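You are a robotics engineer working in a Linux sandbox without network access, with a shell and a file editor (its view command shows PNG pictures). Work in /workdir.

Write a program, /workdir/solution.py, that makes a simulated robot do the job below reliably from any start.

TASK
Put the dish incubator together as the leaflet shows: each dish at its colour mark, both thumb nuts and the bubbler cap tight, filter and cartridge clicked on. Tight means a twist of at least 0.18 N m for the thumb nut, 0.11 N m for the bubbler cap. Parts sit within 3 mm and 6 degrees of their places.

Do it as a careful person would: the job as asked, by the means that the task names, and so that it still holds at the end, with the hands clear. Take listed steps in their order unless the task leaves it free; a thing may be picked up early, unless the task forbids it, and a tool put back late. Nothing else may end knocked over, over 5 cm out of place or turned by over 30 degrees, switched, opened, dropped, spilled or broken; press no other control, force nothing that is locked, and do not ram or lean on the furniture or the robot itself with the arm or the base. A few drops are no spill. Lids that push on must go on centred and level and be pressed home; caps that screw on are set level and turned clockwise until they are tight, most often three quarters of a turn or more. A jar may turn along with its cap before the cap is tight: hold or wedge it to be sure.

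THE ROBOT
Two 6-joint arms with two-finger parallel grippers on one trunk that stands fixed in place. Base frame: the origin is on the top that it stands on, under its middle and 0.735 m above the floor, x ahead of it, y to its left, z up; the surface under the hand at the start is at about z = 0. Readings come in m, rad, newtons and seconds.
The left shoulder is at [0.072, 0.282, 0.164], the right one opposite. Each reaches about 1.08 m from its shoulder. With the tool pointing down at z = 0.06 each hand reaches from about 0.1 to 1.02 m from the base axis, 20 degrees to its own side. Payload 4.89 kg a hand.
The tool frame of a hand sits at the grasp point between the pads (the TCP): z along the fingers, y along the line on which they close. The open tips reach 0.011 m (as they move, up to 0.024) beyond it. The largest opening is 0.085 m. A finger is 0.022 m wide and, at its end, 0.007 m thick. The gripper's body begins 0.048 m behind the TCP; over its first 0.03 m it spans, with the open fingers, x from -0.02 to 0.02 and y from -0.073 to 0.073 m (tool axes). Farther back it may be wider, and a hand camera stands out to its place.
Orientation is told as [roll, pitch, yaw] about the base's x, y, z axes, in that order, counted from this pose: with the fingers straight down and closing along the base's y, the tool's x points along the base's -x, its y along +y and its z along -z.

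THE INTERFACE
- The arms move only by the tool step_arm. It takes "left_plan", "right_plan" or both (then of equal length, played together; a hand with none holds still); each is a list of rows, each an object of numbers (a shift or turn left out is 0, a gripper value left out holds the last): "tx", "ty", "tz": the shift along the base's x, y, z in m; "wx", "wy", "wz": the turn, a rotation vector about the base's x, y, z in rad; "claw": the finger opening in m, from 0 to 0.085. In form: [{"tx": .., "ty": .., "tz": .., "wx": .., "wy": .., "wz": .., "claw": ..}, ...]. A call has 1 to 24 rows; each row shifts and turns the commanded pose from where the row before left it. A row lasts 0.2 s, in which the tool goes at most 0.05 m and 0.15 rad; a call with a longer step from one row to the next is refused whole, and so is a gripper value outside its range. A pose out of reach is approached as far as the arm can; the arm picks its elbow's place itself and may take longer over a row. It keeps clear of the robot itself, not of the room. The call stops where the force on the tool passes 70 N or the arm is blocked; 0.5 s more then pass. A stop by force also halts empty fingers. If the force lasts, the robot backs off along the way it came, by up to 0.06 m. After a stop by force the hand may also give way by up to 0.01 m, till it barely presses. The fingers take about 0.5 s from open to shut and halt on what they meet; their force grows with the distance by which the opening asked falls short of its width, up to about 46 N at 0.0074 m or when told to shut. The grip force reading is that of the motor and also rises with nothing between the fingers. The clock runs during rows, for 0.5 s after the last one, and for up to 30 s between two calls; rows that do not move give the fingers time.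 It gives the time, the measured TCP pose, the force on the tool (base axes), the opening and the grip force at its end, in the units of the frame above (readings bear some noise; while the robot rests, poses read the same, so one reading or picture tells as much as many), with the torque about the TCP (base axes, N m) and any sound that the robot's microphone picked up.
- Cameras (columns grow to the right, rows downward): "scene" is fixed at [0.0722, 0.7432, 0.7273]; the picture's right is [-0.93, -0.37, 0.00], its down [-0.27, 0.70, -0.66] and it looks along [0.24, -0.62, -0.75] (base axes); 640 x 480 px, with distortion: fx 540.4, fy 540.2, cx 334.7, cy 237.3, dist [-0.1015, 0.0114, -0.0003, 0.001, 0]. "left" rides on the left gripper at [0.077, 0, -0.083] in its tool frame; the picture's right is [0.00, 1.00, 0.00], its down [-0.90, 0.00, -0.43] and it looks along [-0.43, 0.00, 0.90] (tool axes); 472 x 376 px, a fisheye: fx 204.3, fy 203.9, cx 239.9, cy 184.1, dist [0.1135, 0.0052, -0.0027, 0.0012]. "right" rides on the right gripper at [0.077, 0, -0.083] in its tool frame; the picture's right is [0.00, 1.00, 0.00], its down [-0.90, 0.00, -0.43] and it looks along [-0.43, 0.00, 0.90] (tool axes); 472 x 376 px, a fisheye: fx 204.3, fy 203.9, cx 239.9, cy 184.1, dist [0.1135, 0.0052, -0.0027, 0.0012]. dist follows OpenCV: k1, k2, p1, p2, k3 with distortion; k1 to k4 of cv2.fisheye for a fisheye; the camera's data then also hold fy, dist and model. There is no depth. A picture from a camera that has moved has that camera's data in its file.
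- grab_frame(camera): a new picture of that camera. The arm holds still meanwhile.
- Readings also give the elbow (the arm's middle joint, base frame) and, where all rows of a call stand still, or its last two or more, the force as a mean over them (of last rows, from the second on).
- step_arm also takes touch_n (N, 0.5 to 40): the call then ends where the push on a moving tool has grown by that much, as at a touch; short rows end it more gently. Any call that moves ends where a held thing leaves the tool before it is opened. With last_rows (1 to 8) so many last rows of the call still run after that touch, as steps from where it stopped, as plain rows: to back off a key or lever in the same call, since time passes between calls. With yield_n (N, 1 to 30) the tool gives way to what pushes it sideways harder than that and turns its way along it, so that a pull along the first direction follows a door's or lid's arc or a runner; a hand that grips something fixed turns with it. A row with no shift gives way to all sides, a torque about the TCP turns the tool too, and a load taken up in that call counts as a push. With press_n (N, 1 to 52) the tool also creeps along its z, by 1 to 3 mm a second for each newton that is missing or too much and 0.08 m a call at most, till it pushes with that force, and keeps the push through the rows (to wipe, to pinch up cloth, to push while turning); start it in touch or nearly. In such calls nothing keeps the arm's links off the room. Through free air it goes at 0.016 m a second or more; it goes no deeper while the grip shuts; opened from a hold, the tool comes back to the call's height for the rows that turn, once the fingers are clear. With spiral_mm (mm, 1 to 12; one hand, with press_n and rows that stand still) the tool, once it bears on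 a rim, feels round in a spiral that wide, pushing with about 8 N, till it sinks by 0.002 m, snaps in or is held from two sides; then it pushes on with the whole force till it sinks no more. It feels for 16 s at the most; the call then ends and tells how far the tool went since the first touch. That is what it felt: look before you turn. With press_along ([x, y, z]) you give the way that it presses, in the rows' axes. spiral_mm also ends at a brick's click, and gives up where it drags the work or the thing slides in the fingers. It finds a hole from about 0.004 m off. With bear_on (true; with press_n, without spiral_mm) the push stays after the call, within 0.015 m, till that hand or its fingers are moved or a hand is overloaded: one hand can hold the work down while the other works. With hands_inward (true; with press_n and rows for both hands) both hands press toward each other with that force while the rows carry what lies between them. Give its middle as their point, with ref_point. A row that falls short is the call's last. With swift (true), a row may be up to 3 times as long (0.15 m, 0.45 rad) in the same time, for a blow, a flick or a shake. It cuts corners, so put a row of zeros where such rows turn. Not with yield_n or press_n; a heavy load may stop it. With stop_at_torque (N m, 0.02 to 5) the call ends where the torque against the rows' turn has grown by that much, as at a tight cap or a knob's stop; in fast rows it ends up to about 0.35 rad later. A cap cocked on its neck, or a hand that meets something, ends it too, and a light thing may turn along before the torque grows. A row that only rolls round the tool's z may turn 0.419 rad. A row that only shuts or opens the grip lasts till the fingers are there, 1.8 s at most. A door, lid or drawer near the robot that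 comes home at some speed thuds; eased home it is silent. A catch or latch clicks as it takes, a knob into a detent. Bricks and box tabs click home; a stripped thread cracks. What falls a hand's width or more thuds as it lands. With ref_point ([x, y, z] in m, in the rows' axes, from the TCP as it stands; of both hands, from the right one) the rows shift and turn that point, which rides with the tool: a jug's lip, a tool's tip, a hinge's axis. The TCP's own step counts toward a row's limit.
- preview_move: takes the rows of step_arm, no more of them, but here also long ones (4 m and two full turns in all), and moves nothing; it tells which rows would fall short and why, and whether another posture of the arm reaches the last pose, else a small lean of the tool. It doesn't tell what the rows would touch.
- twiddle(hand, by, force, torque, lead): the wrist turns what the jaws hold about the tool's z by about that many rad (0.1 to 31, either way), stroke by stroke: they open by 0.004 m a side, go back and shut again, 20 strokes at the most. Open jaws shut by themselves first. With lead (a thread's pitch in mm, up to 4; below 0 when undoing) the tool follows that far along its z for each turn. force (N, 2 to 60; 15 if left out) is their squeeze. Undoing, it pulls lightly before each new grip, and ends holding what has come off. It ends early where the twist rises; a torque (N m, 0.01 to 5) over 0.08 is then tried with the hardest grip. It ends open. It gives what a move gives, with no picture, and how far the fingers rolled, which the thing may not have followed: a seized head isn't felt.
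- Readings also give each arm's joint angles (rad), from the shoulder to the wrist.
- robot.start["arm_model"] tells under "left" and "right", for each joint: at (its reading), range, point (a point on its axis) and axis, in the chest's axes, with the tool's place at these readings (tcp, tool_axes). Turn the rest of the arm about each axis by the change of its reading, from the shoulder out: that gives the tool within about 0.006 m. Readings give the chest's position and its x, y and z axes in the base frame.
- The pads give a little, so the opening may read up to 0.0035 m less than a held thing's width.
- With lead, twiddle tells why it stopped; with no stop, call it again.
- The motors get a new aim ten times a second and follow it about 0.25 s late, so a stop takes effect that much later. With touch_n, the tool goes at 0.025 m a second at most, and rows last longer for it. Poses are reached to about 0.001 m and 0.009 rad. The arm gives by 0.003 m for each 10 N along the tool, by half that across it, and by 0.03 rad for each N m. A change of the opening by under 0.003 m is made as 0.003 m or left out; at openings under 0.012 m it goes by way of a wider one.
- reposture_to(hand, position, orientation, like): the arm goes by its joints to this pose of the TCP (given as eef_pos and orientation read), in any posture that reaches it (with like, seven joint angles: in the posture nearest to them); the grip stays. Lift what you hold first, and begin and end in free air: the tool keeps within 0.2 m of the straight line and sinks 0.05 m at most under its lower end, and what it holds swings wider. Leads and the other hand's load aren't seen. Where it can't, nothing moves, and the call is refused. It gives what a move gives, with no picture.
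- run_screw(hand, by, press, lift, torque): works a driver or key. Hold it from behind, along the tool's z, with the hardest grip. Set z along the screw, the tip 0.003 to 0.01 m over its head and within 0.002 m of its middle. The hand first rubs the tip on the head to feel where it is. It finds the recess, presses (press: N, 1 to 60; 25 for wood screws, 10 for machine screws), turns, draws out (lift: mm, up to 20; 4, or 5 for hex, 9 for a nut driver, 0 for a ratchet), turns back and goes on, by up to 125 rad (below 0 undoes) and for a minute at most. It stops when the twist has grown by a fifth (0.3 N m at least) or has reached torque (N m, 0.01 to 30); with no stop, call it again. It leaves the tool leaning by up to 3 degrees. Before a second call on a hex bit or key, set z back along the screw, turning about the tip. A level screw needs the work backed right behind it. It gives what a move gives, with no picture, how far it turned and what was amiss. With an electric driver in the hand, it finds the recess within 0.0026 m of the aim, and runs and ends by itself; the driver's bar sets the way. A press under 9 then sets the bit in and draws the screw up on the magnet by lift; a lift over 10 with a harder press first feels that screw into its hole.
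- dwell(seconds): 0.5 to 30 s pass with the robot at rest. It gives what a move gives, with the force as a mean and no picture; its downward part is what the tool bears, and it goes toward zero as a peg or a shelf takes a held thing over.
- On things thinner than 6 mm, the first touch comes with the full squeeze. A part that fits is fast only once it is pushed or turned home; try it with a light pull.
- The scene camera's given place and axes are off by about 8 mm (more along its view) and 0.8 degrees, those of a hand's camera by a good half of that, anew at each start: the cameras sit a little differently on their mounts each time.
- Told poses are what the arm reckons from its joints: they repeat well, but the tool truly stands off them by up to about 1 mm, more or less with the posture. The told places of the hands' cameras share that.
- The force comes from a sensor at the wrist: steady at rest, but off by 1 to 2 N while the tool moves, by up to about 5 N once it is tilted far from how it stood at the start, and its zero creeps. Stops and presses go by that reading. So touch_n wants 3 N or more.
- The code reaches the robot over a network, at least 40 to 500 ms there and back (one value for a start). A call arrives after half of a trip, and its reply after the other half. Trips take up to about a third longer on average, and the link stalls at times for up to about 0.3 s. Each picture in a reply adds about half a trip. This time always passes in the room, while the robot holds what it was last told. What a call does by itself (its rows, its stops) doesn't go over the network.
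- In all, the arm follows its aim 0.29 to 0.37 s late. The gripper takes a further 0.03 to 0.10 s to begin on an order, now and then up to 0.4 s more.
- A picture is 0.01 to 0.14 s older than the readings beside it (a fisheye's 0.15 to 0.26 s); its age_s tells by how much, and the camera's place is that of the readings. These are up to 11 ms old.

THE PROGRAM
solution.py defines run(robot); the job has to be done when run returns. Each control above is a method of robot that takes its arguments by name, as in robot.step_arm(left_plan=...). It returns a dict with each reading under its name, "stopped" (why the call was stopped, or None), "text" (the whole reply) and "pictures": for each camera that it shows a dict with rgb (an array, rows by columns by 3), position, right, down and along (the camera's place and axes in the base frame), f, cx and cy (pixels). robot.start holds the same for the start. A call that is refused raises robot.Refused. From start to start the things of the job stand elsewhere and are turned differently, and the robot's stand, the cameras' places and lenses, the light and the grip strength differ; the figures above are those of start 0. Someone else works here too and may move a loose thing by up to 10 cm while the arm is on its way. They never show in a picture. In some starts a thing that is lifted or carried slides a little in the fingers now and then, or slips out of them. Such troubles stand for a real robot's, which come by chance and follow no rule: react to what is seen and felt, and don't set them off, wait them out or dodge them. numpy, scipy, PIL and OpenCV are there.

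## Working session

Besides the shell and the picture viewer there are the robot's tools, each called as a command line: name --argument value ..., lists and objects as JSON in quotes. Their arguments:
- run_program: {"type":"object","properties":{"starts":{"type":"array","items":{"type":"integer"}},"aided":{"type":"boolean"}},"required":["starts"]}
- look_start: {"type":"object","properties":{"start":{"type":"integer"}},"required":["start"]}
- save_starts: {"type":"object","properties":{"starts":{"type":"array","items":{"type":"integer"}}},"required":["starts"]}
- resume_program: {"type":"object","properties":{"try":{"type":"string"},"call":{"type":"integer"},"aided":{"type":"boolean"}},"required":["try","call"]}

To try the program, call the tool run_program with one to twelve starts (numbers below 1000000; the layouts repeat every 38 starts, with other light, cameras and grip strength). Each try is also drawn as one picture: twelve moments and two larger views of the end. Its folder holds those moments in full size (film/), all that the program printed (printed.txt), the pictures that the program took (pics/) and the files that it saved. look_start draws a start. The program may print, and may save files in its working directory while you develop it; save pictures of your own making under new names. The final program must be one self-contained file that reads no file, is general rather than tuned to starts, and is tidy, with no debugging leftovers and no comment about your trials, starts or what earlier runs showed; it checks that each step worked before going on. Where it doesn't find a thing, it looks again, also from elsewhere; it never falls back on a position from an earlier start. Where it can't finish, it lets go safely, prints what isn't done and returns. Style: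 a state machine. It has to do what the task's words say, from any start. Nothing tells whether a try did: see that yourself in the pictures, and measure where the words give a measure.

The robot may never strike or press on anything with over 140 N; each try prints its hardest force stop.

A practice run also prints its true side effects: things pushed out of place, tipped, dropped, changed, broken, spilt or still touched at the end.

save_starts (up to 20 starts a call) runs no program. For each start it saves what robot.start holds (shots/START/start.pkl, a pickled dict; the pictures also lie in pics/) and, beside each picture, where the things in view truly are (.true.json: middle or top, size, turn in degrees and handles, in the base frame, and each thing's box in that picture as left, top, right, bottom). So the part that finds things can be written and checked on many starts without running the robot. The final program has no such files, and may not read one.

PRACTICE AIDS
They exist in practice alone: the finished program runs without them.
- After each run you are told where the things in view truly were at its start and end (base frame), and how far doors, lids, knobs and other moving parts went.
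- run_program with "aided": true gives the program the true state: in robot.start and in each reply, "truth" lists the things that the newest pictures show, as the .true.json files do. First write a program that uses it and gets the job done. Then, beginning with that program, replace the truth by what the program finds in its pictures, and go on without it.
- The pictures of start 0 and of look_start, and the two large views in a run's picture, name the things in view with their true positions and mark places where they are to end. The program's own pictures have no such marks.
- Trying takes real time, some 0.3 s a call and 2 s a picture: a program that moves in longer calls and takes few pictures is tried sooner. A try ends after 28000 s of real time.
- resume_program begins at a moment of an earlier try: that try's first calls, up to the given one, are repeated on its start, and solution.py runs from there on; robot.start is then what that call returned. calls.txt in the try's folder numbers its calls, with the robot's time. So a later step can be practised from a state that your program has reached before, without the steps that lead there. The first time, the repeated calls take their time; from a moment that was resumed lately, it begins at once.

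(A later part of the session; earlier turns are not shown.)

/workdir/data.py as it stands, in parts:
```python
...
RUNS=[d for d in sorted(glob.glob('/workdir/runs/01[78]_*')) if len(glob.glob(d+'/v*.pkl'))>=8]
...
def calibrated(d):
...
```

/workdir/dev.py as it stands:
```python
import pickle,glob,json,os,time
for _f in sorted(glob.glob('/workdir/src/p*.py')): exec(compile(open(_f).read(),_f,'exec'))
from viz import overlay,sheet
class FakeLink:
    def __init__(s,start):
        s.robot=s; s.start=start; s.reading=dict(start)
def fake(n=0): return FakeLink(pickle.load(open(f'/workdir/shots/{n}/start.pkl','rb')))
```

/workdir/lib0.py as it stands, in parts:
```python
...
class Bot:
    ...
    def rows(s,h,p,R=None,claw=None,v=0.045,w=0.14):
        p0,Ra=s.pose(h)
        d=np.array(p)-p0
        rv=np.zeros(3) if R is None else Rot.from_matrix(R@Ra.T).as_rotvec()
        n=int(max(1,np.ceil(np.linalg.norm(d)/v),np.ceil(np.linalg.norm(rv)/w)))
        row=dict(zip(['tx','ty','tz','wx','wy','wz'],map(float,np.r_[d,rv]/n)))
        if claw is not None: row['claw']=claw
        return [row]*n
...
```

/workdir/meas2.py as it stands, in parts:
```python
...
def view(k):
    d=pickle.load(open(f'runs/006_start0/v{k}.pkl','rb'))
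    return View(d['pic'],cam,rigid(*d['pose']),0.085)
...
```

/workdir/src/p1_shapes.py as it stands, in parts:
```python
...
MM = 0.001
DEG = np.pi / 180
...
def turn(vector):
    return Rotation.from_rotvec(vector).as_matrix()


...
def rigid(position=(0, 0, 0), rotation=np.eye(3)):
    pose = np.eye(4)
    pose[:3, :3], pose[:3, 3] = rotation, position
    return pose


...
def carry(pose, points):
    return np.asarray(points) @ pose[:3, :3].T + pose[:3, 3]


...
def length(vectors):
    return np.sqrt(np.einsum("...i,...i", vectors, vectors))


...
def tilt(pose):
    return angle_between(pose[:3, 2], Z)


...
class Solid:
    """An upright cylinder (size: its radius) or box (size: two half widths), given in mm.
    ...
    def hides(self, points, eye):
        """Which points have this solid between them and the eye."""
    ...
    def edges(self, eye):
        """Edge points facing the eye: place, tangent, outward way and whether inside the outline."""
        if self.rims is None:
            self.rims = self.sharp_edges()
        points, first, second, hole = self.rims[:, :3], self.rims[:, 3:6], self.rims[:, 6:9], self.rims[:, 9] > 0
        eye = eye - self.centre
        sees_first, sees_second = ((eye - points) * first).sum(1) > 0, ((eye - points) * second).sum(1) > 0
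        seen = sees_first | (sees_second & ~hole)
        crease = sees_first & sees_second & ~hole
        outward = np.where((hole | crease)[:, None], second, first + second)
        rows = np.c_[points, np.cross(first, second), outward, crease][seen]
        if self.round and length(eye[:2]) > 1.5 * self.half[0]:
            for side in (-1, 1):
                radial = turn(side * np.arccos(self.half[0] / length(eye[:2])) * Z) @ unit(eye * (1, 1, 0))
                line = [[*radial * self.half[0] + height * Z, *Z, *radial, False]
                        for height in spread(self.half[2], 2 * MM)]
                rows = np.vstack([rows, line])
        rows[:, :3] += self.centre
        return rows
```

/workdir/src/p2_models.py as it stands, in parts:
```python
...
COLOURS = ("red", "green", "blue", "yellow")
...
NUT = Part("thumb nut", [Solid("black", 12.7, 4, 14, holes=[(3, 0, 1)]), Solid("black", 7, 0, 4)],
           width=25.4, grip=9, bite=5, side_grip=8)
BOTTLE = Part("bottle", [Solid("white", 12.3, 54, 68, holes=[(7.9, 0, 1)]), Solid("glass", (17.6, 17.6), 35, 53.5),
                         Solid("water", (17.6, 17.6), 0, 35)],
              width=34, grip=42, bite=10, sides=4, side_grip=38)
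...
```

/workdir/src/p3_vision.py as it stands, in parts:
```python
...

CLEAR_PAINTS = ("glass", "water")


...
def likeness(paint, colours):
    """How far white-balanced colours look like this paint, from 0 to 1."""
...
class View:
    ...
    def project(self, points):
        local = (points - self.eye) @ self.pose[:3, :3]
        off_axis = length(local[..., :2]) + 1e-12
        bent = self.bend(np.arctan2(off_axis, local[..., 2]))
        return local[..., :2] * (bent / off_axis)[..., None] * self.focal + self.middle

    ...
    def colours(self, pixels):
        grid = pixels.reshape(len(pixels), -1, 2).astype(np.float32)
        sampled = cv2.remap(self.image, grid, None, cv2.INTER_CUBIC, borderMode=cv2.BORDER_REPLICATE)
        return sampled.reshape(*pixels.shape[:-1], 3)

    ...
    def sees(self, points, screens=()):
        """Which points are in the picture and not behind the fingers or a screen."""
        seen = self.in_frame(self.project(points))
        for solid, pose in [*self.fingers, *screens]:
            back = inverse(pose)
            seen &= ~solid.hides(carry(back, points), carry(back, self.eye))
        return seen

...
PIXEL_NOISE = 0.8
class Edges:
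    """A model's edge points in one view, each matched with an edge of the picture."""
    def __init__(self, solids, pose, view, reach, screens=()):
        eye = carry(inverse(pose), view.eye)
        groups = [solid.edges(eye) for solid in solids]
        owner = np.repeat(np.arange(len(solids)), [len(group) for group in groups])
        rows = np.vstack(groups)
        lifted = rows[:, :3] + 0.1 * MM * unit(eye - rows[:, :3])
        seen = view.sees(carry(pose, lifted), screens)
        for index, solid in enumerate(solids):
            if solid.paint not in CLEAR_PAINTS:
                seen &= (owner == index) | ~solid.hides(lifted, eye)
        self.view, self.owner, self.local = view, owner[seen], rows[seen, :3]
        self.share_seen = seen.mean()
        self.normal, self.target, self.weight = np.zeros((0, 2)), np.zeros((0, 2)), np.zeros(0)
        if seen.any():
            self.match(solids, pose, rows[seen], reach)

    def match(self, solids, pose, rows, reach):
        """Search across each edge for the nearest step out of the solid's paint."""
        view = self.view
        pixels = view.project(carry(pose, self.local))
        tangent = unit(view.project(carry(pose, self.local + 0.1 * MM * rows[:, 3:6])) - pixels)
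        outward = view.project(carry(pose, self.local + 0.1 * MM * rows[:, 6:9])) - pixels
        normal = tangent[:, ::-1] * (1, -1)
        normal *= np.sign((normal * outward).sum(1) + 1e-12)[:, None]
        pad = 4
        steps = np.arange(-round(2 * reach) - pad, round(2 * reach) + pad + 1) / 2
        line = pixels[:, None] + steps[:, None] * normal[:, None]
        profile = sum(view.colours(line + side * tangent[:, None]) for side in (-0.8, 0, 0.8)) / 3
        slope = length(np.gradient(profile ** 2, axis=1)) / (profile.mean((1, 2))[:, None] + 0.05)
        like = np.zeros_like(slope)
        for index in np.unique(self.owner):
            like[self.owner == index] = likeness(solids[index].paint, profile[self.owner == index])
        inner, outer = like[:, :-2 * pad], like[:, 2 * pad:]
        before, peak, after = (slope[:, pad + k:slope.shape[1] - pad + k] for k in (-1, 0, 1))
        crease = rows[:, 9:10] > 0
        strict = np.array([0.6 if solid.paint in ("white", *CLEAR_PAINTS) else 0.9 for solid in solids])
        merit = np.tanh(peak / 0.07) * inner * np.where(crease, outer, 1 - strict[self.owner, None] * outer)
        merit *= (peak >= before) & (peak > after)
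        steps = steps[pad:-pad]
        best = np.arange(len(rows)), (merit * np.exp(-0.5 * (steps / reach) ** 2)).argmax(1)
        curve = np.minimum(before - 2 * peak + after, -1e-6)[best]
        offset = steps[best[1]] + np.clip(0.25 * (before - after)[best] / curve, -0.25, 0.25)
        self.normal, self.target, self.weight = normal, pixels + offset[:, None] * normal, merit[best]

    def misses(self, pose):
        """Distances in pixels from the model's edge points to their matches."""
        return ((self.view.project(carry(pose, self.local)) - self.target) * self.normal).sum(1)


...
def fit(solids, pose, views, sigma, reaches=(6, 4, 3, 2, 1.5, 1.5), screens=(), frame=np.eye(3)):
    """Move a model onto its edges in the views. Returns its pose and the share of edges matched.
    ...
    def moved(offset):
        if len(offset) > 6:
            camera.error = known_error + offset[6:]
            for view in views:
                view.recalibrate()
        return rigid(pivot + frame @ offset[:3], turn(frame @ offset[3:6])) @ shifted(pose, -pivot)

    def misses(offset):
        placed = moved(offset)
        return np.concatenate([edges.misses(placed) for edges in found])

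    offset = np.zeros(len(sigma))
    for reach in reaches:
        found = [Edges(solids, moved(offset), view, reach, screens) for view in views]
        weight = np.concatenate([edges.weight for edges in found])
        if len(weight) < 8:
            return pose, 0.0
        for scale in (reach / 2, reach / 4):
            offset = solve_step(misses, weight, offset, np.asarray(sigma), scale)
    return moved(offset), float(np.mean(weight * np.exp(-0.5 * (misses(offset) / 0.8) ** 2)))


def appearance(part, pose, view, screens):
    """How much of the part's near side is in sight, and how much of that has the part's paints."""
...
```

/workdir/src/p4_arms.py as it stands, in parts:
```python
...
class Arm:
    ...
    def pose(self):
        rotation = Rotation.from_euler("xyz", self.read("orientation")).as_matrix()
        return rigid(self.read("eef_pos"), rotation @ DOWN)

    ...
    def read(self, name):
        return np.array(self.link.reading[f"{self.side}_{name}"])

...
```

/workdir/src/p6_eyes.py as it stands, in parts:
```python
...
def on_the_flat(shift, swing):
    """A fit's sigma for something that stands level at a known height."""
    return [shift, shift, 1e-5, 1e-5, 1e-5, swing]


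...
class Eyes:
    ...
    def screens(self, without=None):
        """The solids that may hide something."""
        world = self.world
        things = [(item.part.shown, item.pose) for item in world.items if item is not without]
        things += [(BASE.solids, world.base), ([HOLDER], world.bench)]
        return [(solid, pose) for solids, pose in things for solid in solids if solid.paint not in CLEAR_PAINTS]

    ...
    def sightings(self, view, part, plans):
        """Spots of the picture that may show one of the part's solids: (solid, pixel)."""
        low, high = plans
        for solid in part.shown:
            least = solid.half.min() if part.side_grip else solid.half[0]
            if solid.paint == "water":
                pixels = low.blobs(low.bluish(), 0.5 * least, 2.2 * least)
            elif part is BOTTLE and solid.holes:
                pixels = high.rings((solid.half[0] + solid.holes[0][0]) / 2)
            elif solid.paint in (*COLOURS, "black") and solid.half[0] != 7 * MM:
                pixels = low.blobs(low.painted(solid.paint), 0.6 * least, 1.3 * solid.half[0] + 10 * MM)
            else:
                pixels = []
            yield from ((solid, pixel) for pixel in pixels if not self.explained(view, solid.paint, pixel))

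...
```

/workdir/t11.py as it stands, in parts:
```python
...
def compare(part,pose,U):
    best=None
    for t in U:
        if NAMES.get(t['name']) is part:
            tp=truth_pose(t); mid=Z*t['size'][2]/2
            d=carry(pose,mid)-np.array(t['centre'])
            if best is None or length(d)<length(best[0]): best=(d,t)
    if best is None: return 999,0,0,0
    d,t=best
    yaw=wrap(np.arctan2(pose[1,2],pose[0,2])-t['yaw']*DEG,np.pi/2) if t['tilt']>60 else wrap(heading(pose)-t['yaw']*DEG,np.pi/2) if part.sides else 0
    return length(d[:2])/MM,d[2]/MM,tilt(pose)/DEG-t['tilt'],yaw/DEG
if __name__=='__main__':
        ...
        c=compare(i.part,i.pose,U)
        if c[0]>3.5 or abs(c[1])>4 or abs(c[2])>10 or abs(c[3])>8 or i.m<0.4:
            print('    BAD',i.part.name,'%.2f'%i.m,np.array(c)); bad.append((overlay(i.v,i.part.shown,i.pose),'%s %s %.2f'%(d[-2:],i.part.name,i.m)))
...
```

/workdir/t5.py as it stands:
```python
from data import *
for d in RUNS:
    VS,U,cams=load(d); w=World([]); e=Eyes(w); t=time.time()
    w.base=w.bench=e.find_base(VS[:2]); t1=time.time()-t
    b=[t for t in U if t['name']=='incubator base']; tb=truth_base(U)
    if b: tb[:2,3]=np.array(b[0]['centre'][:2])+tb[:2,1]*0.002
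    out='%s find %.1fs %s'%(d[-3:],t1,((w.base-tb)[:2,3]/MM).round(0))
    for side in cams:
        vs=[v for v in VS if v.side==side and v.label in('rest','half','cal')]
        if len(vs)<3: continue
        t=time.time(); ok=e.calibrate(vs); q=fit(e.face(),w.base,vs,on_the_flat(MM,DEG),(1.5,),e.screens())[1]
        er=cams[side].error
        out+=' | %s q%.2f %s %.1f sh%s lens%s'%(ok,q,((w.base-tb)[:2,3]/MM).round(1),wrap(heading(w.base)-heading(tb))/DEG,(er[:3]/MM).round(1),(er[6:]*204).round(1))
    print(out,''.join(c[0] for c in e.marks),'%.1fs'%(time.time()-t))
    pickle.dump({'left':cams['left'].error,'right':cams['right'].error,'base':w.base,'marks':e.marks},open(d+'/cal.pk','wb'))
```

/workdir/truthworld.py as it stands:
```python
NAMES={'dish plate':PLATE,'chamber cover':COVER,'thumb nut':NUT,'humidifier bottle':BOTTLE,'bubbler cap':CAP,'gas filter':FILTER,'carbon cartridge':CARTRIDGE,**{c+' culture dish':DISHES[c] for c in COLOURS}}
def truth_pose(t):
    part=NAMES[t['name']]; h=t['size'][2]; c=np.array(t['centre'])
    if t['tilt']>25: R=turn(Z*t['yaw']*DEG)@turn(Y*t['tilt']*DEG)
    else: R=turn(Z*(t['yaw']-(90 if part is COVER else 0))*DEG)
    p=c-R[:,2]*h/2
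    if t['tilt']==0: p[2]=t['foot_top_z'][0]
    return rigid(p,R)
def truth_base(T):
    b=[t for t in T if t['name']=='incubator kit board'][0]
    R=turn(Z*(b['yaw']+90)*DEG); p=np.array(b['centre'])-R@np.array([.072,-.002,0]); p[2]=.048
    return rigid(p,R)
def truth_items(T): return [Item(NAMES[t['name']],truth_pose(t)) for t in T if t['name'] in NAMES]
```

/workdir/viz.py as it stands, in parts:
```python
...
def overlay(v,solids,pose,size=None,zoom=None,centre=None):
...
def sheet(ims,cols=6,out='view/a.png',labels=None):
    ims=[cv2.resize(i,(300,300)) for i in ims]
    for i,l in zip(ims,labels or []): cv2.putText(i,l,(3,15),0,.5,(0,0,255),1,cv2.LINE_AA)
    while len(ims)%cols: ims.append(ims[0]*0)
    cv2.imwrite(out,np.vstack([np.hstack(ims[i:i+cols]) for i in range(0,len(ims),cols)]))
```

View /workdir/view/a.png

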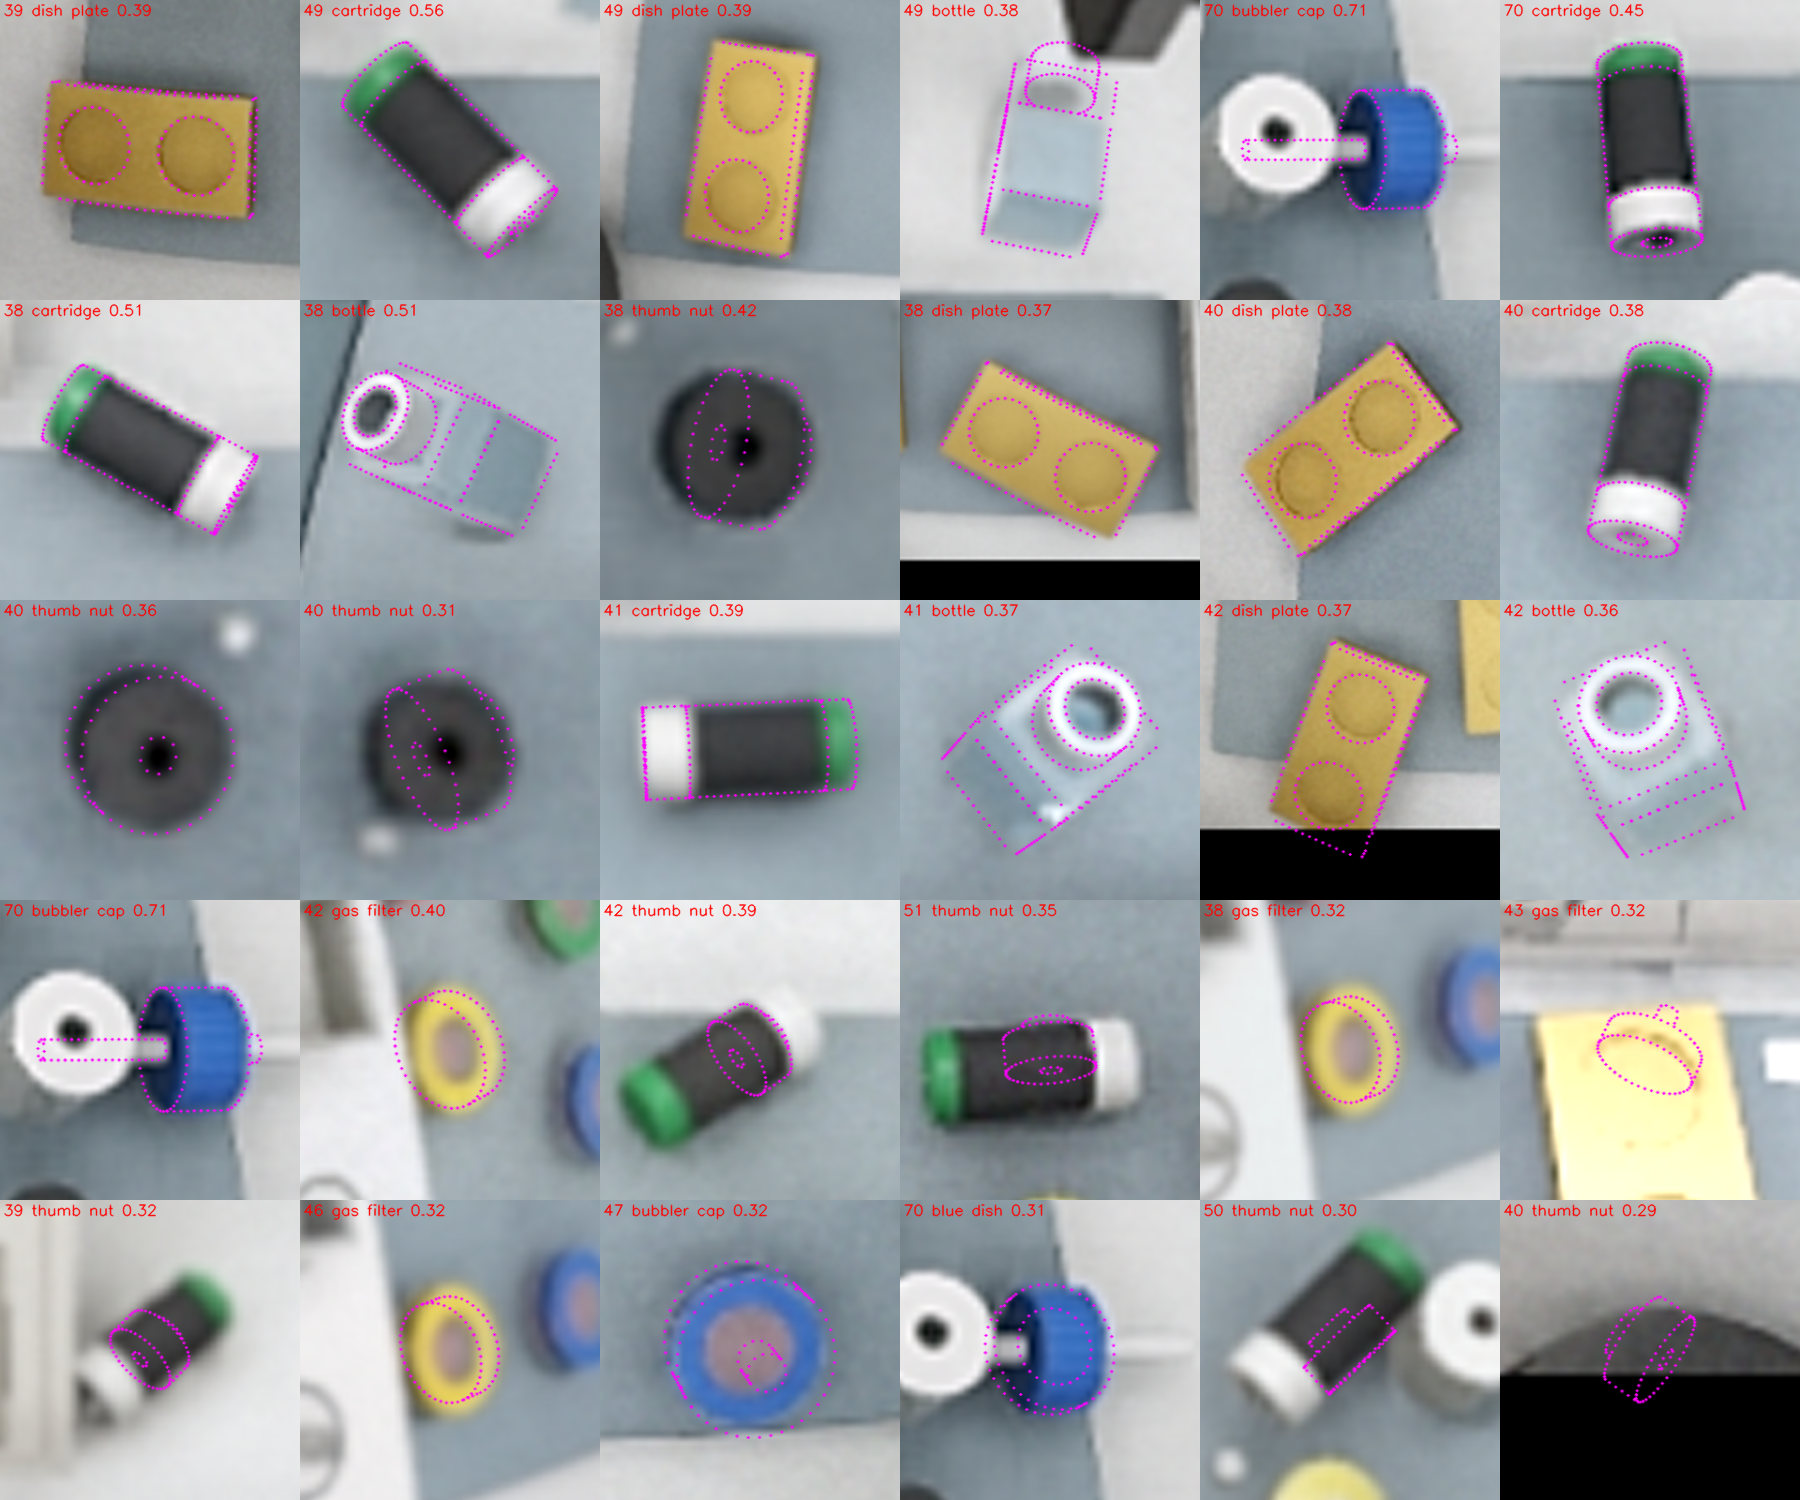

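```bash
cd /workdir && python3 - <<'E'
p='src/p1_shapes.py'; s=open(p).read()
s=s.replace('''        """Edge points facing the eye: place, tangent, outward way and whether inside the outline."""''','''        """Edge points facing the eye: place, tangent, outward way, is a crease, is a hole's rim."""''')
s=s.replace("np.c_[points, np.cross(first, second), outward, crease][seen]","np.c_[points, np.cross(first, second), outward, crease, hole][seen]")
s=s.replace("*Z, *radial, False]","*Z, *radial, False, False]")
open(p,'w').write(s)
p='src/p3_vision.py'; s=open(p).read()
old=s[s.index("        seen = view.sees(carry(pose, lifted), screens)"):s.index("    def match(self")]
new='''        due = np.where(rows[:, 9], 0.1, np.where(rows[:, 10], 0.3, 1.0))
        for index, solid in enumerate(solids):
            if solid.paint not in CLEAR_PAINTS:
                due[(owner != index) & solid.hides(lifted, eye)] = 0
        seen = (due > 0) & view.sees(carry(pose, lifted), screens)
        self.view, self.owner, self.local = view, owner[seen], rows[seen, :3]
        self.due, self.due_hidden = due[seen], due[~seen].sum()
        self.normal, self.target, self.weight = np.zeros((0, 2)), np.zeros((0, 2)), np.zeros(0)
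        if seen.any():
            self.match(solids, pose, rows[seen], reach)

'''
s=s.replace(old,new)
s=s.replace('''        crease = rows[:, 9:10] > 0
''','''        crease, hole = rows[:, 9:10] > 0, rows[:, 10:11] > 0
''')
s=s.replace('''np.where(crease, outer, 1 - strict[self.owner, None] * outer)
''','''np.where(crease, outer, 1 - np.where(hole, 0.3, strict[self.owner, None]) * outer)
''')
s=s.replace('''    return moved(offset), float(np.mean(weight * np.exp(-0.5 * (misses(offset) / 0.8) ** 2)))
''','''    due, hidden = np.concatenate([edges.due for edges in found]), sum(edges.due_hidden for edges in found)
    matched = due @ (weight * np.exp(-0.5 * (misses(offset) / PIXEL_NOISE) ** 2))
    return moved(offset), min(matched / due.sum(), (matched + 0.4 * hidden) / (due.sum() + hidden))
''')
open(p,'w').write(s)
p='t11.py'; s=open(p).read()
s=s.replace("    return length(d[:2])/MM","    if t['tilt']>60 and not part.sides: yaw=0\n    return length(d[:2])/MM").replace("or i.m<0.4","or i.m<0.48")
open(p,'w').write(s)
E
python3 t5.py | cut -c1-130 | head -4;python3 t11.py | cut -c1-200
```

```text
t39 find 1.3s [ -2. -12.] | True q0.80 [0.3 0.5] 0.1 sh[ 4.7 -0.4  6.2] lens[-0.4 -0.8 -0.7] | True q0.78 [-0.6  0.7] 0.2 sh[ 1.4 
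t49 find 1.3s [-3.  6.] | True q0.81 [-0.1  0.3] -0.4 sh[ 1.9  1.6 -8.7] lens[-1.2 -1.4 -1.4] | True q0.83 [-0.5  0.4] -0.3 sh[-0.
t70 find 1.3s [-5. -8.] | True q0.82 [-1.  -0.9] 0.3 sh[ 1.1  3.7 -3.1] lens[-0.4 -1.3 -0.9] | True q0.82 [-0.2 -0.4] 0.4 sh[4.4 4
t38 find 1.3s [-4. -7.] | True q0.75 [-0.3 -0.7] 0.1 sh[-3.3 -0.8  6. ] lens[-0.7 -1.3 -1.6] | True q0.80 [ 0.4 -0. ] 0.3 sh[ 0.3 
39 bench [0.1 0.4] -0.0 leaflet -5 true -4 0.1s 10.6s n81 missing []
    BAD cartridge 0.46 [ 2.3 -0.2  0.   0. ]
    BAD bubbler cap 0.46 [ 1.4 -0.   0.   0. ]
    BAD bottle 0.38 [ 1.3 -0.   0.   0.2]
49 bench [0.5 0.4] -0.1 leaflet -50 true -57 0.1s 8.5s n62 missing []
    BAD bottle 0.36 [ 1.4 -0.4 -0.  -7.7]
70 bench [-0.9  0.7] 0.0 leaflet -25 true -27 0.1s 8.0s n60 missing ['dish plate', 'bottle']
38 bench [-0.6  0.1] 0.0 leaflet 0 true -2 0.1s 7.9s n57 missing []
    BAD cartridge 0.58 [ 4.6 -8.2 -0.   0. ]
    BAD bottle 0.41 [ 0.6 -0.   0.  -7.8]
40 bench [-0.   0.7] -0.0 leaflet -10 true -3 0.1s 10.3s n68 missing []
    BAD bubbler cap 0.47 [ 1.4 -0.  -0.   0. ]
    BAD thumb nut 0.43 [1.9 0.  0.  0. ]
    BAD cartridge 0.40 [ 1.2 -0.2  0.   0. ]
    BAD bottle 0.38 [  1.   -0.    0.  -19.6]
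41 bench [-0.2  0.2] 0.0 leaflet 0 true -1 0.1s 8.0s n57 missing ['bottle']
    BAD cartridge 0.44 [ 0.5 -0.2  0.   0. ]
    BAD thumb nut 0.40 [0.7 0.  0.  0. ]
    BAD thumb nut 0.38 [ 3.8  5.5 90.   0. ]
42 bench [0.3 0.5] -0.0 leaflet 0 true -2 0.1s 8.2s n59 missing []
    BAD thumb nut 0.48 [0.4 0.  0.  0. ]
    BAD bottle 0.32 [  0.4  -0.    0.  -12.6]
43 bench [-0.2  0.4] 0.0 leaflet -5 true -2 0.1s 9.3s n62 missing ['thumb nut']
    BAD bottle 0.34 [ 2.  -0.   0.  -4.6]
    BAD cartridge 0.32 [ 1.  -0.2 -0.   0. ]
44 bench [-0.7 -0.2] 0.0 leaflet -5 true -1 0.1s 3.5s n28 missing -
46 bench [0.1 0.8] 0.0 leaflet 5 true -3 0.2s 3.6s n25 missing -
47 bench [0.1 0.8] 0.1 leaflet 0 true -3 0.2s 7.7s n55 missing []
    BAD thumb nut 0.69 [ 1.   1.5 46.   0. ]
    BAD dish plate 0.62 [ 5.6 -6.5 -7.   0.7]
    BAD thumb nut 0.42 [0.7 0.  0.  0. ]
    BAD cartridge 0.39 [ 0.9 -0.2  0.   0. ]
    BAD bottle 0.33 [ 1.5 -0.   0.   6.6]
48 bench [-0.2  0.4] 0.1 leaflet 0 true -3 0.1s 8.9s n63 missing []
    BAD thumb nut 0.45 [ 3.2  5.5 90.   0. ]
    BAD cartridge 0.39 [ 4.6 -8.2  0.   0. ]
    BAD thumb nut 0.34 [ 2.3  5.5 90.   0. ]
    BAD bottle 0.31 [ 0.9 -0.   0.  -5.6]
50 bench [0.2 0.3] 0.0 leaflet 0 true -3 0.2s 8.3s n59 missing []
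    BAD bottle 0.36 [ 1.1 -0.   0.  -6.3]
51 bench [0.4 1. ] -0.0 leaflet 5 true 6 0.1s 8.5s n62 missing []
    BAD dish plate 0.72 [ 4.6 -6.5 -6.   1.5]
    BAD bottle 0.39 [ 0.7 -0.   0.  -3.4]
```

View /workdir/view/a.png

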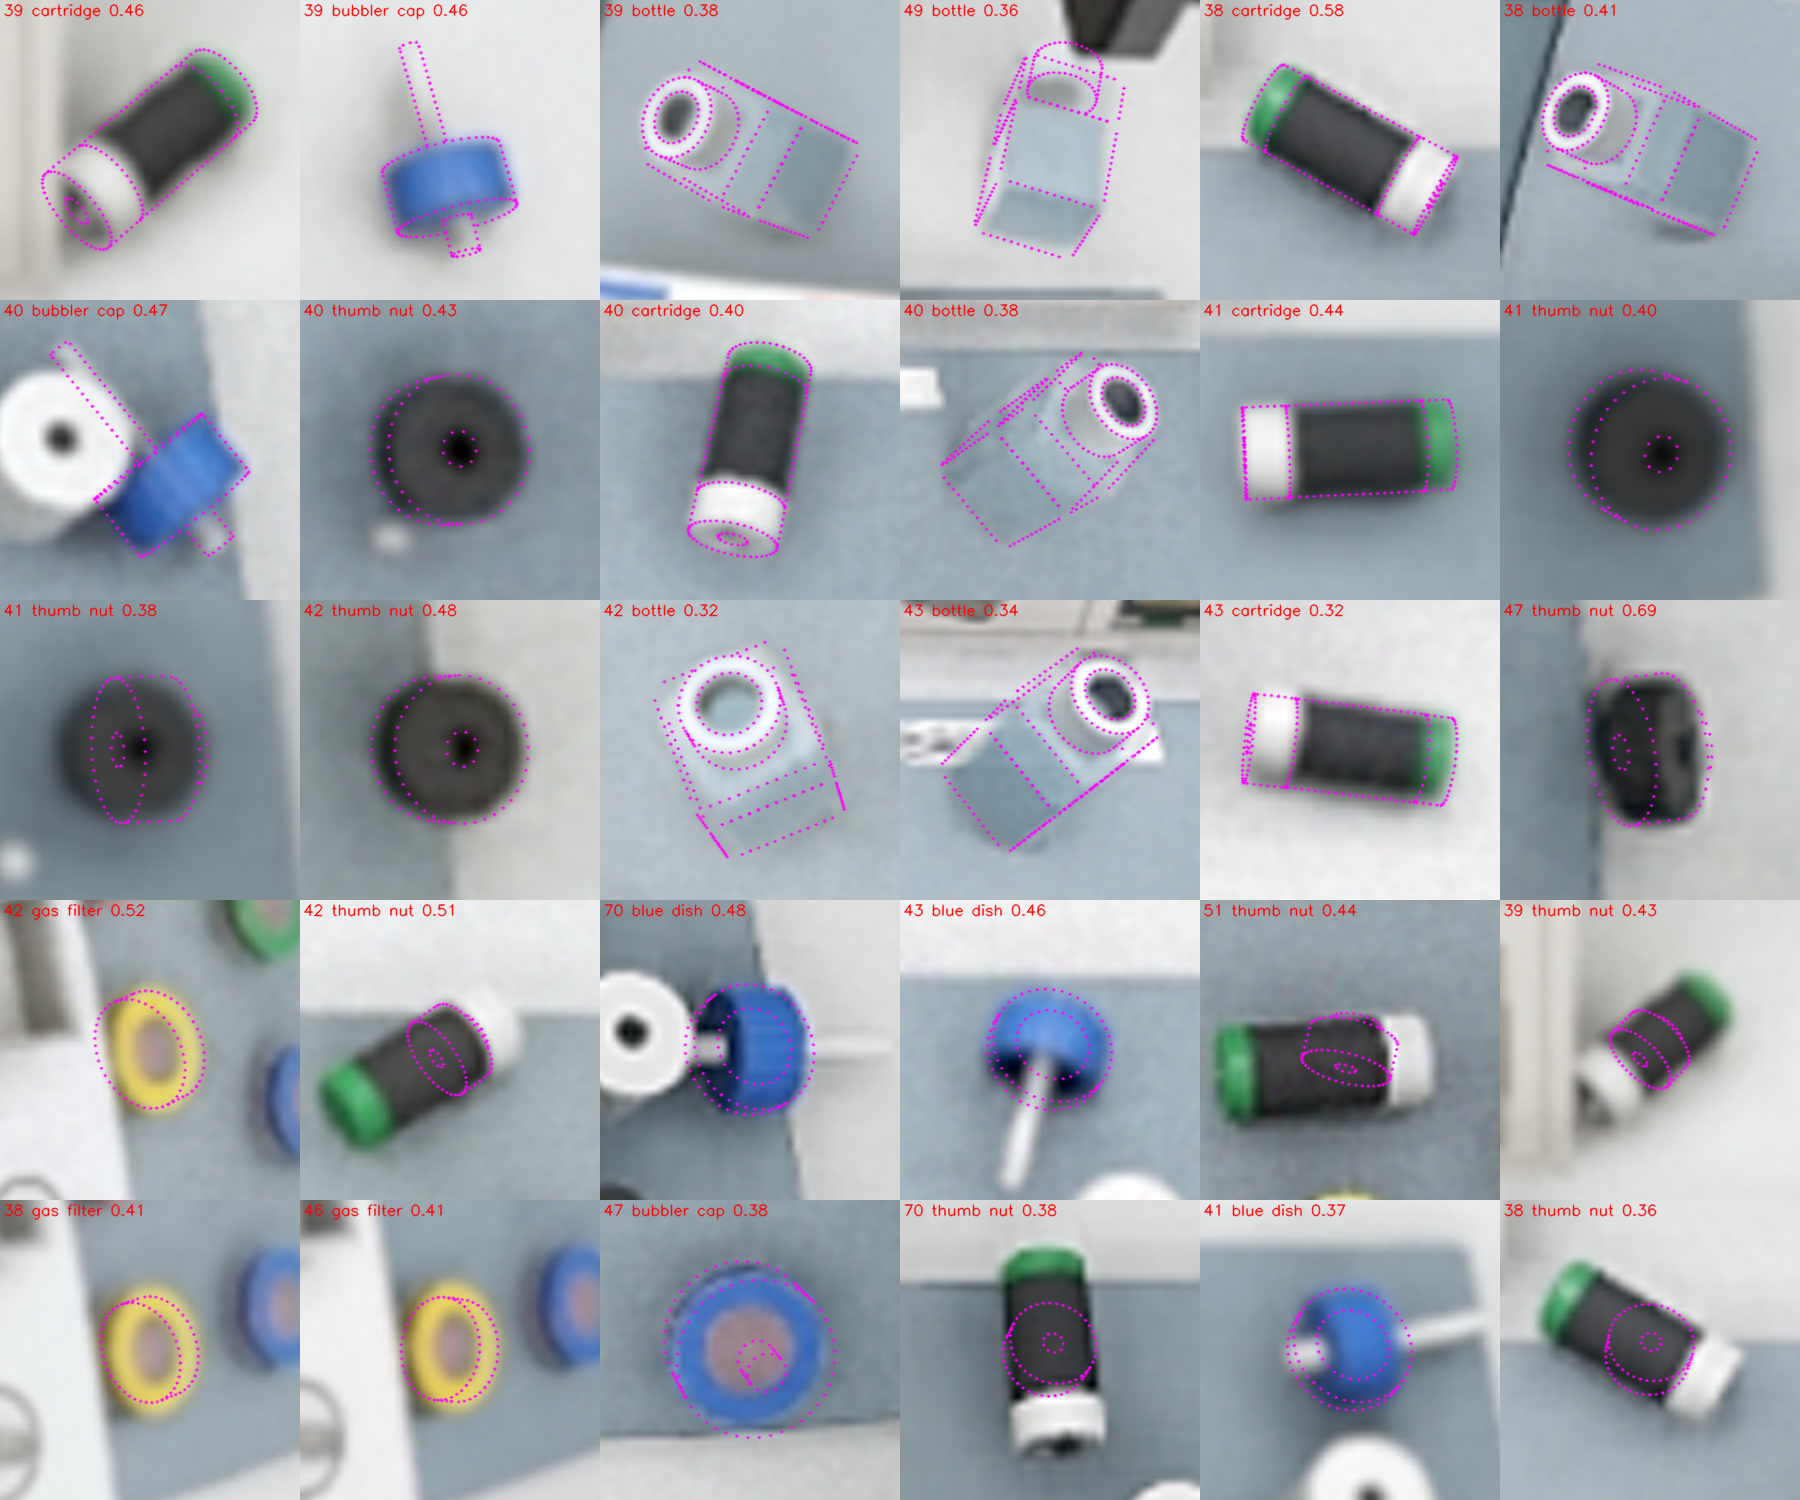

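```bash
cd /workdir && python3 - <<'E'
p='src/p3_vision.py'; s=open(p).read()
old=s[s.index("        strict = np.array("):s.index("        merit *= (peak >= before)")]
new='''        vivid = np.array([solid.paint in VIVID_PAINTS for solid in solids])[self.owner, None] & ~crease & ~hole
        contrast = np.tanh(length(profile[:, :-2 * pad] - profile[:, 2 * pad:]) / 0.15)
        merit = contrast * inner * np.where(crease, outer, 1 - np.where(vivid, 0.8, 0.4) * outer)
        self.leak = (like[:, -1:] * vivid).sum()
'''
s=s.replace(old,new)
s=s.replace('''CLEAR_PAINTS = ("glass", "water")''','''CLEAR_PAINTS = ("glass", "water")
VIVID_PAINTS = (*COLOURS, "black")''')
s=s.replace('''        self.due, self.due_hidden = due[seen], due[~seen].sum()''','''        self.due, self.due_hidden, self.leak = due[seen], due[~seen].sum(), 0''')
s=s.replace('''    matched = due @ (weight * np.exp(-0.5 * (misses(offset) / PIXEL_NOISE) ** 2))
''','''    matched = due @ (weight * np.exp(-0.5 * (misses(offset) / PIXEL_NOISE) ** 2)) - sum(edges.leak for edges in found)
''')
open(p,'w').write(s)
p='src/p6_eyes.py'; s=open(p).read()
s=s.replace('solid.paint in (*COLOURS, "black") and','solid.paint in VIVID_PAINTS and')
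open(p,'w').write(s)
E
python3 t5.py | cut -c1-130 | head -4;python3 t11.py | cut -c1-200 | grep -v bench; cp view/a.png view/b.png
cat > t12.py <<'E'
from data import *
ims=[];lab=[]
for d in RUNS[:4]+RUNS[6:8]:
    VS,U,w,e=calibrated(d); w.items=truth_items(U)
    for it in w.items:
        if it.part is BOTTLE:
            c=carry(it.pose,BOTTLE.middle)
            vs=[v for v in VS if v.label!='rest' and v.sees(carry(it.pose,BOTTLE.skin),e.screens(it)).mean()>0.9]
            vs=sorted(vs,key=lambda v:length(v.eye-c))[:3]
            if not vs: continue
            best=max((fit(BOTTLE.shown,it.pose@rigid(Z*.034)@rigid(rotation=turn(X*a))@rigid(-Z*.034),vs[:1],on_the_flat(3*MM,3*DEG)) for a in ([0,np.pi] if tilt(it.pose)>1 else [0])),key=lambda x:x[1])
            for v in vs: ims.append(overlay(v,BOTTLE.shown,best[0])); lab.append(d[-2:]+' %.2f'%fit(BOTTLE.shown,best[0],[v],on_the_flat(MM,DEG),(1.5,))[1])
sheet(ims,6,labels=lab)
E
python3 t12.py
```

```text
t39 find 1.5s [ -2. -12.] | True q0.80 [0.3 0.5] 0.1 sh[ 4.7 -0.5  6.2] lens[-0.4 -0.8 -0.7] | True q0.78 [-0.6  0.7] 0.2 sh[ 1.4 
t49 find 1.3s [-3.  6.] | True q0.81 [-0.1  0.3] -0.4 sh[ 1.9  1.6 -8.6] lens[-1.2 -1.4 -1.4] | True q0.82 [-0.5  0.4] -0.3 sh[-0.
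t70 find 1.3s [-5. -8.] | True q0.81 [-1.  -0.9] 0.3 sh[ 1.1  3.7 -3.1] lens[-0.4 -1.3 -1. ] | True q0.82 [-0.2 -0.4] 0.5 sh[4.3 4
t38 find 1.4s [-4. -7.] | True q0.75 [-0.2 -0.7] 0.1 sh[-3.4 -0.8  6. ] lens[-0.7 -1.3 -1.6] | True q0.80 [ 0.4 -0. ] 0.3 sh[ 0.3 
    BAD cartridge 0.48 [ 2.2 -0.2  0.   0. ]
    BAD bottle 0.45 [ 1.4 -0.   0.  -0.2]
    BAD bottle 0.35 [ 0.8 -0.4 -0.  -4.2]
    BAD bottle 0.33 [516.6   7.6  -0.   22.7]
    BAD cartridge 0.59 [ 4.7 -8.2 -0.   0. ]
    BAD bottle 0.45 [ 0.7 -0.   0.  -8.3]
    BAD thumb nut 0.43 [1.9 0.  0.  0. ]
    BAD cartridge 0.38 [ 1.2 -0.2  0.   0. ]
    BAD bottle 0.35 [  0.6  -0.    0.  -11. ]
    BAD cartridge 0.45 [ 0.6 -0.2  0.   0. ]
    BAD thumb nut 0.41 [0.8 0.  0.  0. ]
    BAD thumb nut 0.37 [ 4.   5.5 90.   0. ]
    BAD bottle 0.35 [ 0.4 -0.   0.  -2.3]
    BAD thumb nut 0.47 [ 0.4 -0.   0.   0. ]
    BAD bottle 0.35 [ 0.5 -0.   0.  -5.7]
    BAD bottle 0.35 [ 1.1 -0.   0.   0.8]
    BAD cartridge 0.35 [ 1.4 -0.2 -0.   0. ]
    BAD thumb nut 0.70 [ 1.   1.5 46.   0. ]
    BAD dish plate 0.64 [ 5.5 -6.5 -7.   0.5]
    BAD thumb nut 0.43 [ 0.1  5.5 90.   0. ]
    BAD cartridge 0.41 [ 0.8 -0.2  0.   0. ]
    BAD bottle 0.39 [ 1.5 -0.   0.   7.5]
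    BAD thumb nut 0.47 [ 3.1  5.5 90.   0. ]
    BAD bottle 0.40 [ 0.7 -0.   0.   7.1]
    BAD cartridge 0.39 [ 4.6 -8.2  0.   0. ]
    BAD thumb nut 0.35 [ 1.1  5.5 90.   0. ]
    BAD bottle 0.39 [ 1.1 -0.   0.  -6.2]
    BAD dish plate 0.70 [ 4.8 -6.5 -6.   1.4]
    BAD gas filter 0.62 [  1.   -1.2 121.6   0. ]
    BAD bottle 0.43 [ 0.7 -0.   0.  18.2]
```

View /workdir/view/a.png

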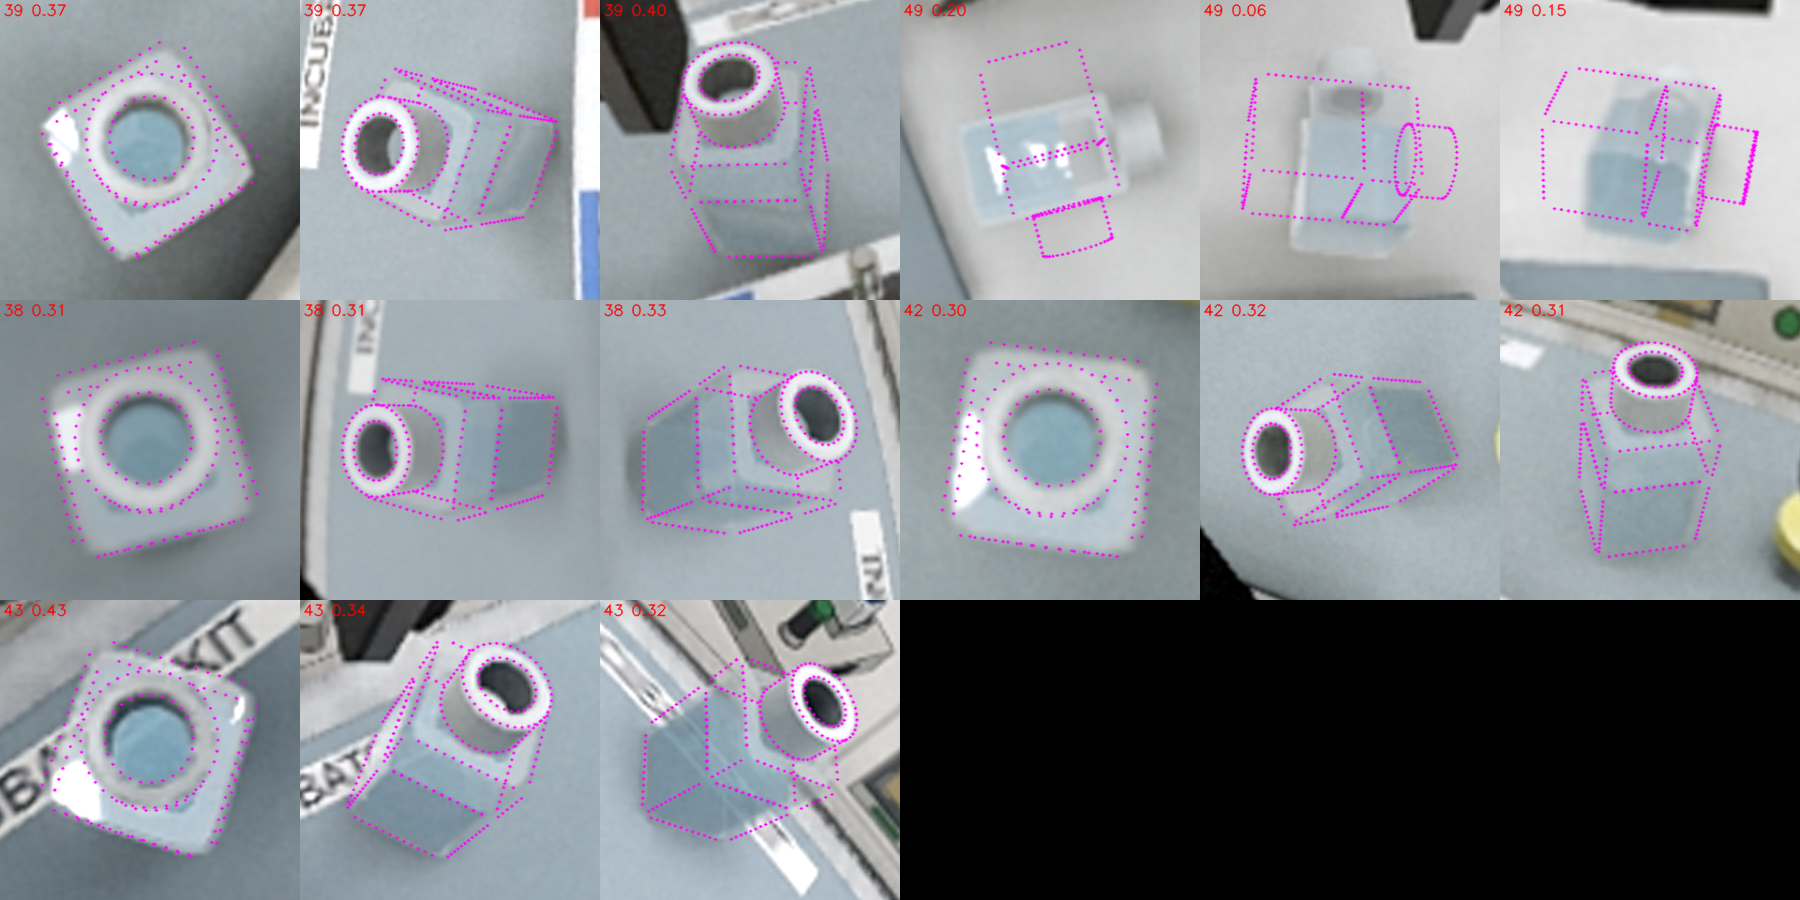

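```bash
cd /workdir && python3 - <<'E'
p='src/p2_models.py'; s=open(p).read()
s=s.replace('Solid("white", 12.3, 54, 68, holes=[(7.9, 0, 1)])','Solid("white", 12, 54, 68, holes=[(8, 0, 1)])').replace("(17.6, 17.6), 35","(17.1, 17.1), 35").replace("(17.6, 17.6), 0","(17.1, 17.1), 0")
open(p,'w').write(s)
p='src/p3_vision.py'; s=open(p).read()
s=s.replace('''np.where(rows[:, 10], 0.3, 1.0))
        for index, solid in enumerate(solids):
            if solid.paint not in CLEAR_PAINTS:
''','''np.where(rows[:, 10], 0.7, 1.0))
        for index, solid in enumerate(solids):
            if solid.paint in CLEAR_PAINTS:
                due[owner == index] *= 0.3
            else:
''')
open(p,'w').write(s)
E
cat > t13.py <<'E'
from data import *
np.set_printoptions(precision=2,suppress=True,linewidth=200)
for n in ('41','48','40'):
  d=[d for d in RUNS if d.endswith(n)][0]
  VS,U,w,e=calibrated(d); w.items=truth_items(U); v=[v for v in VS if v.label=='half'][1]
  for it in w.items:
    if it.part is NUT:
        p,q=fit(NUT.shown,it.pose,[v],on_the_flat(3*MM,DEG)); E=Edges(NUT.shown,p,v,1.5); o=E.due==1
        print(n,'q %.2f'%q,appearance(NUT,p,v,[]),'w',E.weight[o].mean(),'miss',E.misses(p)[o].mean(),E.misses(p)[o].std(),'leak',E.leak,E.due.sum())
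        c=v.project(carry(p,Z*0.014)); pr=v.colours(c+np.arange(0,14,1.5)[:,None,None]*np.array([0,1.]))[:,0]; print(pr.T, likeness('black',pr))
E
python3 t13.py
```

```text
41 q 0.69 (np.float64(1.00000000004699), np.float64(0.5851559134664382)) w 0.7565876770178197 miss -0.10629410068901658 0.15844220273737072 leak 0.0 58.2
[[0.02 0.09 0.16 0.17 0.17 0.23 0.37 0.41 0.43 0.45]
 [0.03 0.08 0.16 0.18 0.18 0.26 0.43 0.48 0.51 0.53]
 [0.03 0.09 0.16 0.18 0.19 0.28 0.46 0.52 0.55 0.57]] [1. 1. 1. 1. 1. 0. 0. 0. 0. 0.]
41 q 0.64 (np.float64(1.0000000000466802), np.float64(0.5749520245429275)) w 0.6937796340882778 miss -0.09604809883865943 0.2128015844507087 leak 0.0 58.199999999999996
[[0.03 0.11 0.21 0.21 0.23 0.36 0.45 0.47 0.49 0.52]
 [0.03 0.11 0.2  0.22 0.24 0.41 0.53 0.55 0.56 0.59]
 [0.04 0.11 0.21 0.22 0.26 0.43 0.56 0.58 0.6  0.64]] [1.   1.   1.   1.   0.42 0.   0.   0.   0.   0.  ]
48 q 0.70 (np.float64(1.0000000000473854), np.float64(0.6710610448693738)) w 0.7426315811276436 miss 0.002285222854395442 0.2119008003940417 leak 0.0 58.3
[[-0.01  0.12  0.24  0.2   0.16  0.42  0.9   0.97  0.98  0.99]
 [-0.    0.12  0.23  0.22  0.19  0.44  0.89  0.97  0.97  0.99]
 [-0.01  0.12  0.23  0.22  0.19  0.42  0.88  0.96  0.96  0.97]] [1.   1.   1.   1.   0.12 0.84 0.   0.   0.   0.  ]
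48 q 0.62 (np.float64(1.0000000000466704), np.float64(0.582896982110861)) w 0.6712962836027145 miss -0.04746089292126821 0.2827630585875674 leak 0.0 58.199999999999996
[[-0.01  0.11  0.24  0.24  0.24  0.24  0.49  0.54  0.53  0.56]
 [ 0.    0.12  0.24  0.24  0.25  0.29  0.55  0.62  0.61  0.64]
 [ 0.01  0.12  0.25  0.25  0.25  0.29  0.57  0.64  0.65  0.68]] [1. 1. 1. 1. 1. 0. 0. 0. 0. 0.]
40 q 0.76 (np.float64(1.0000000000466833), np.float64(0.6753192381192923)) w 0.8370549920201301 miss -0.12491210612763463 0.1039764693790688 leak 0.0 58.2
[[-0.01  0.08  0.26  0.27  0.25  0.21  0.27  0.36  0.4   0.44]
 [-0.01  0.07  0.26  0.26  0.26  0.22  0.32  0.42  0.47  0.51]
 [-0.01  0.08  0.27  0.27  0.27  0.24  0.35  0.46  0.51  0.56]] [1.  1.  1.  1.  1.  0.6 0.  0.  0.  0. ]
40 q 0.70 (np.float64(1.0000000000466742), np.float64(0.5961866164677863)) w 0.7721281829476356 miss -0.033155545681566465 0.390251240128201 leak 0.0 58.2
[[-0.01  0.07  0.22  0.22  0.2   0.41  0.51  0.51  0.52  0.56]
 [-0.01  0.08  0.2   0.22  0.21  0.44  0.57  0.59  0.6   0.63]
 [-0.01  0.08  0.21  0.22  0.23  0.47  0.61  0.63  0.65  0.68]] [1.   1.   1.   1.   0.65 0.17 0.   0.   0.   0.  ]
```

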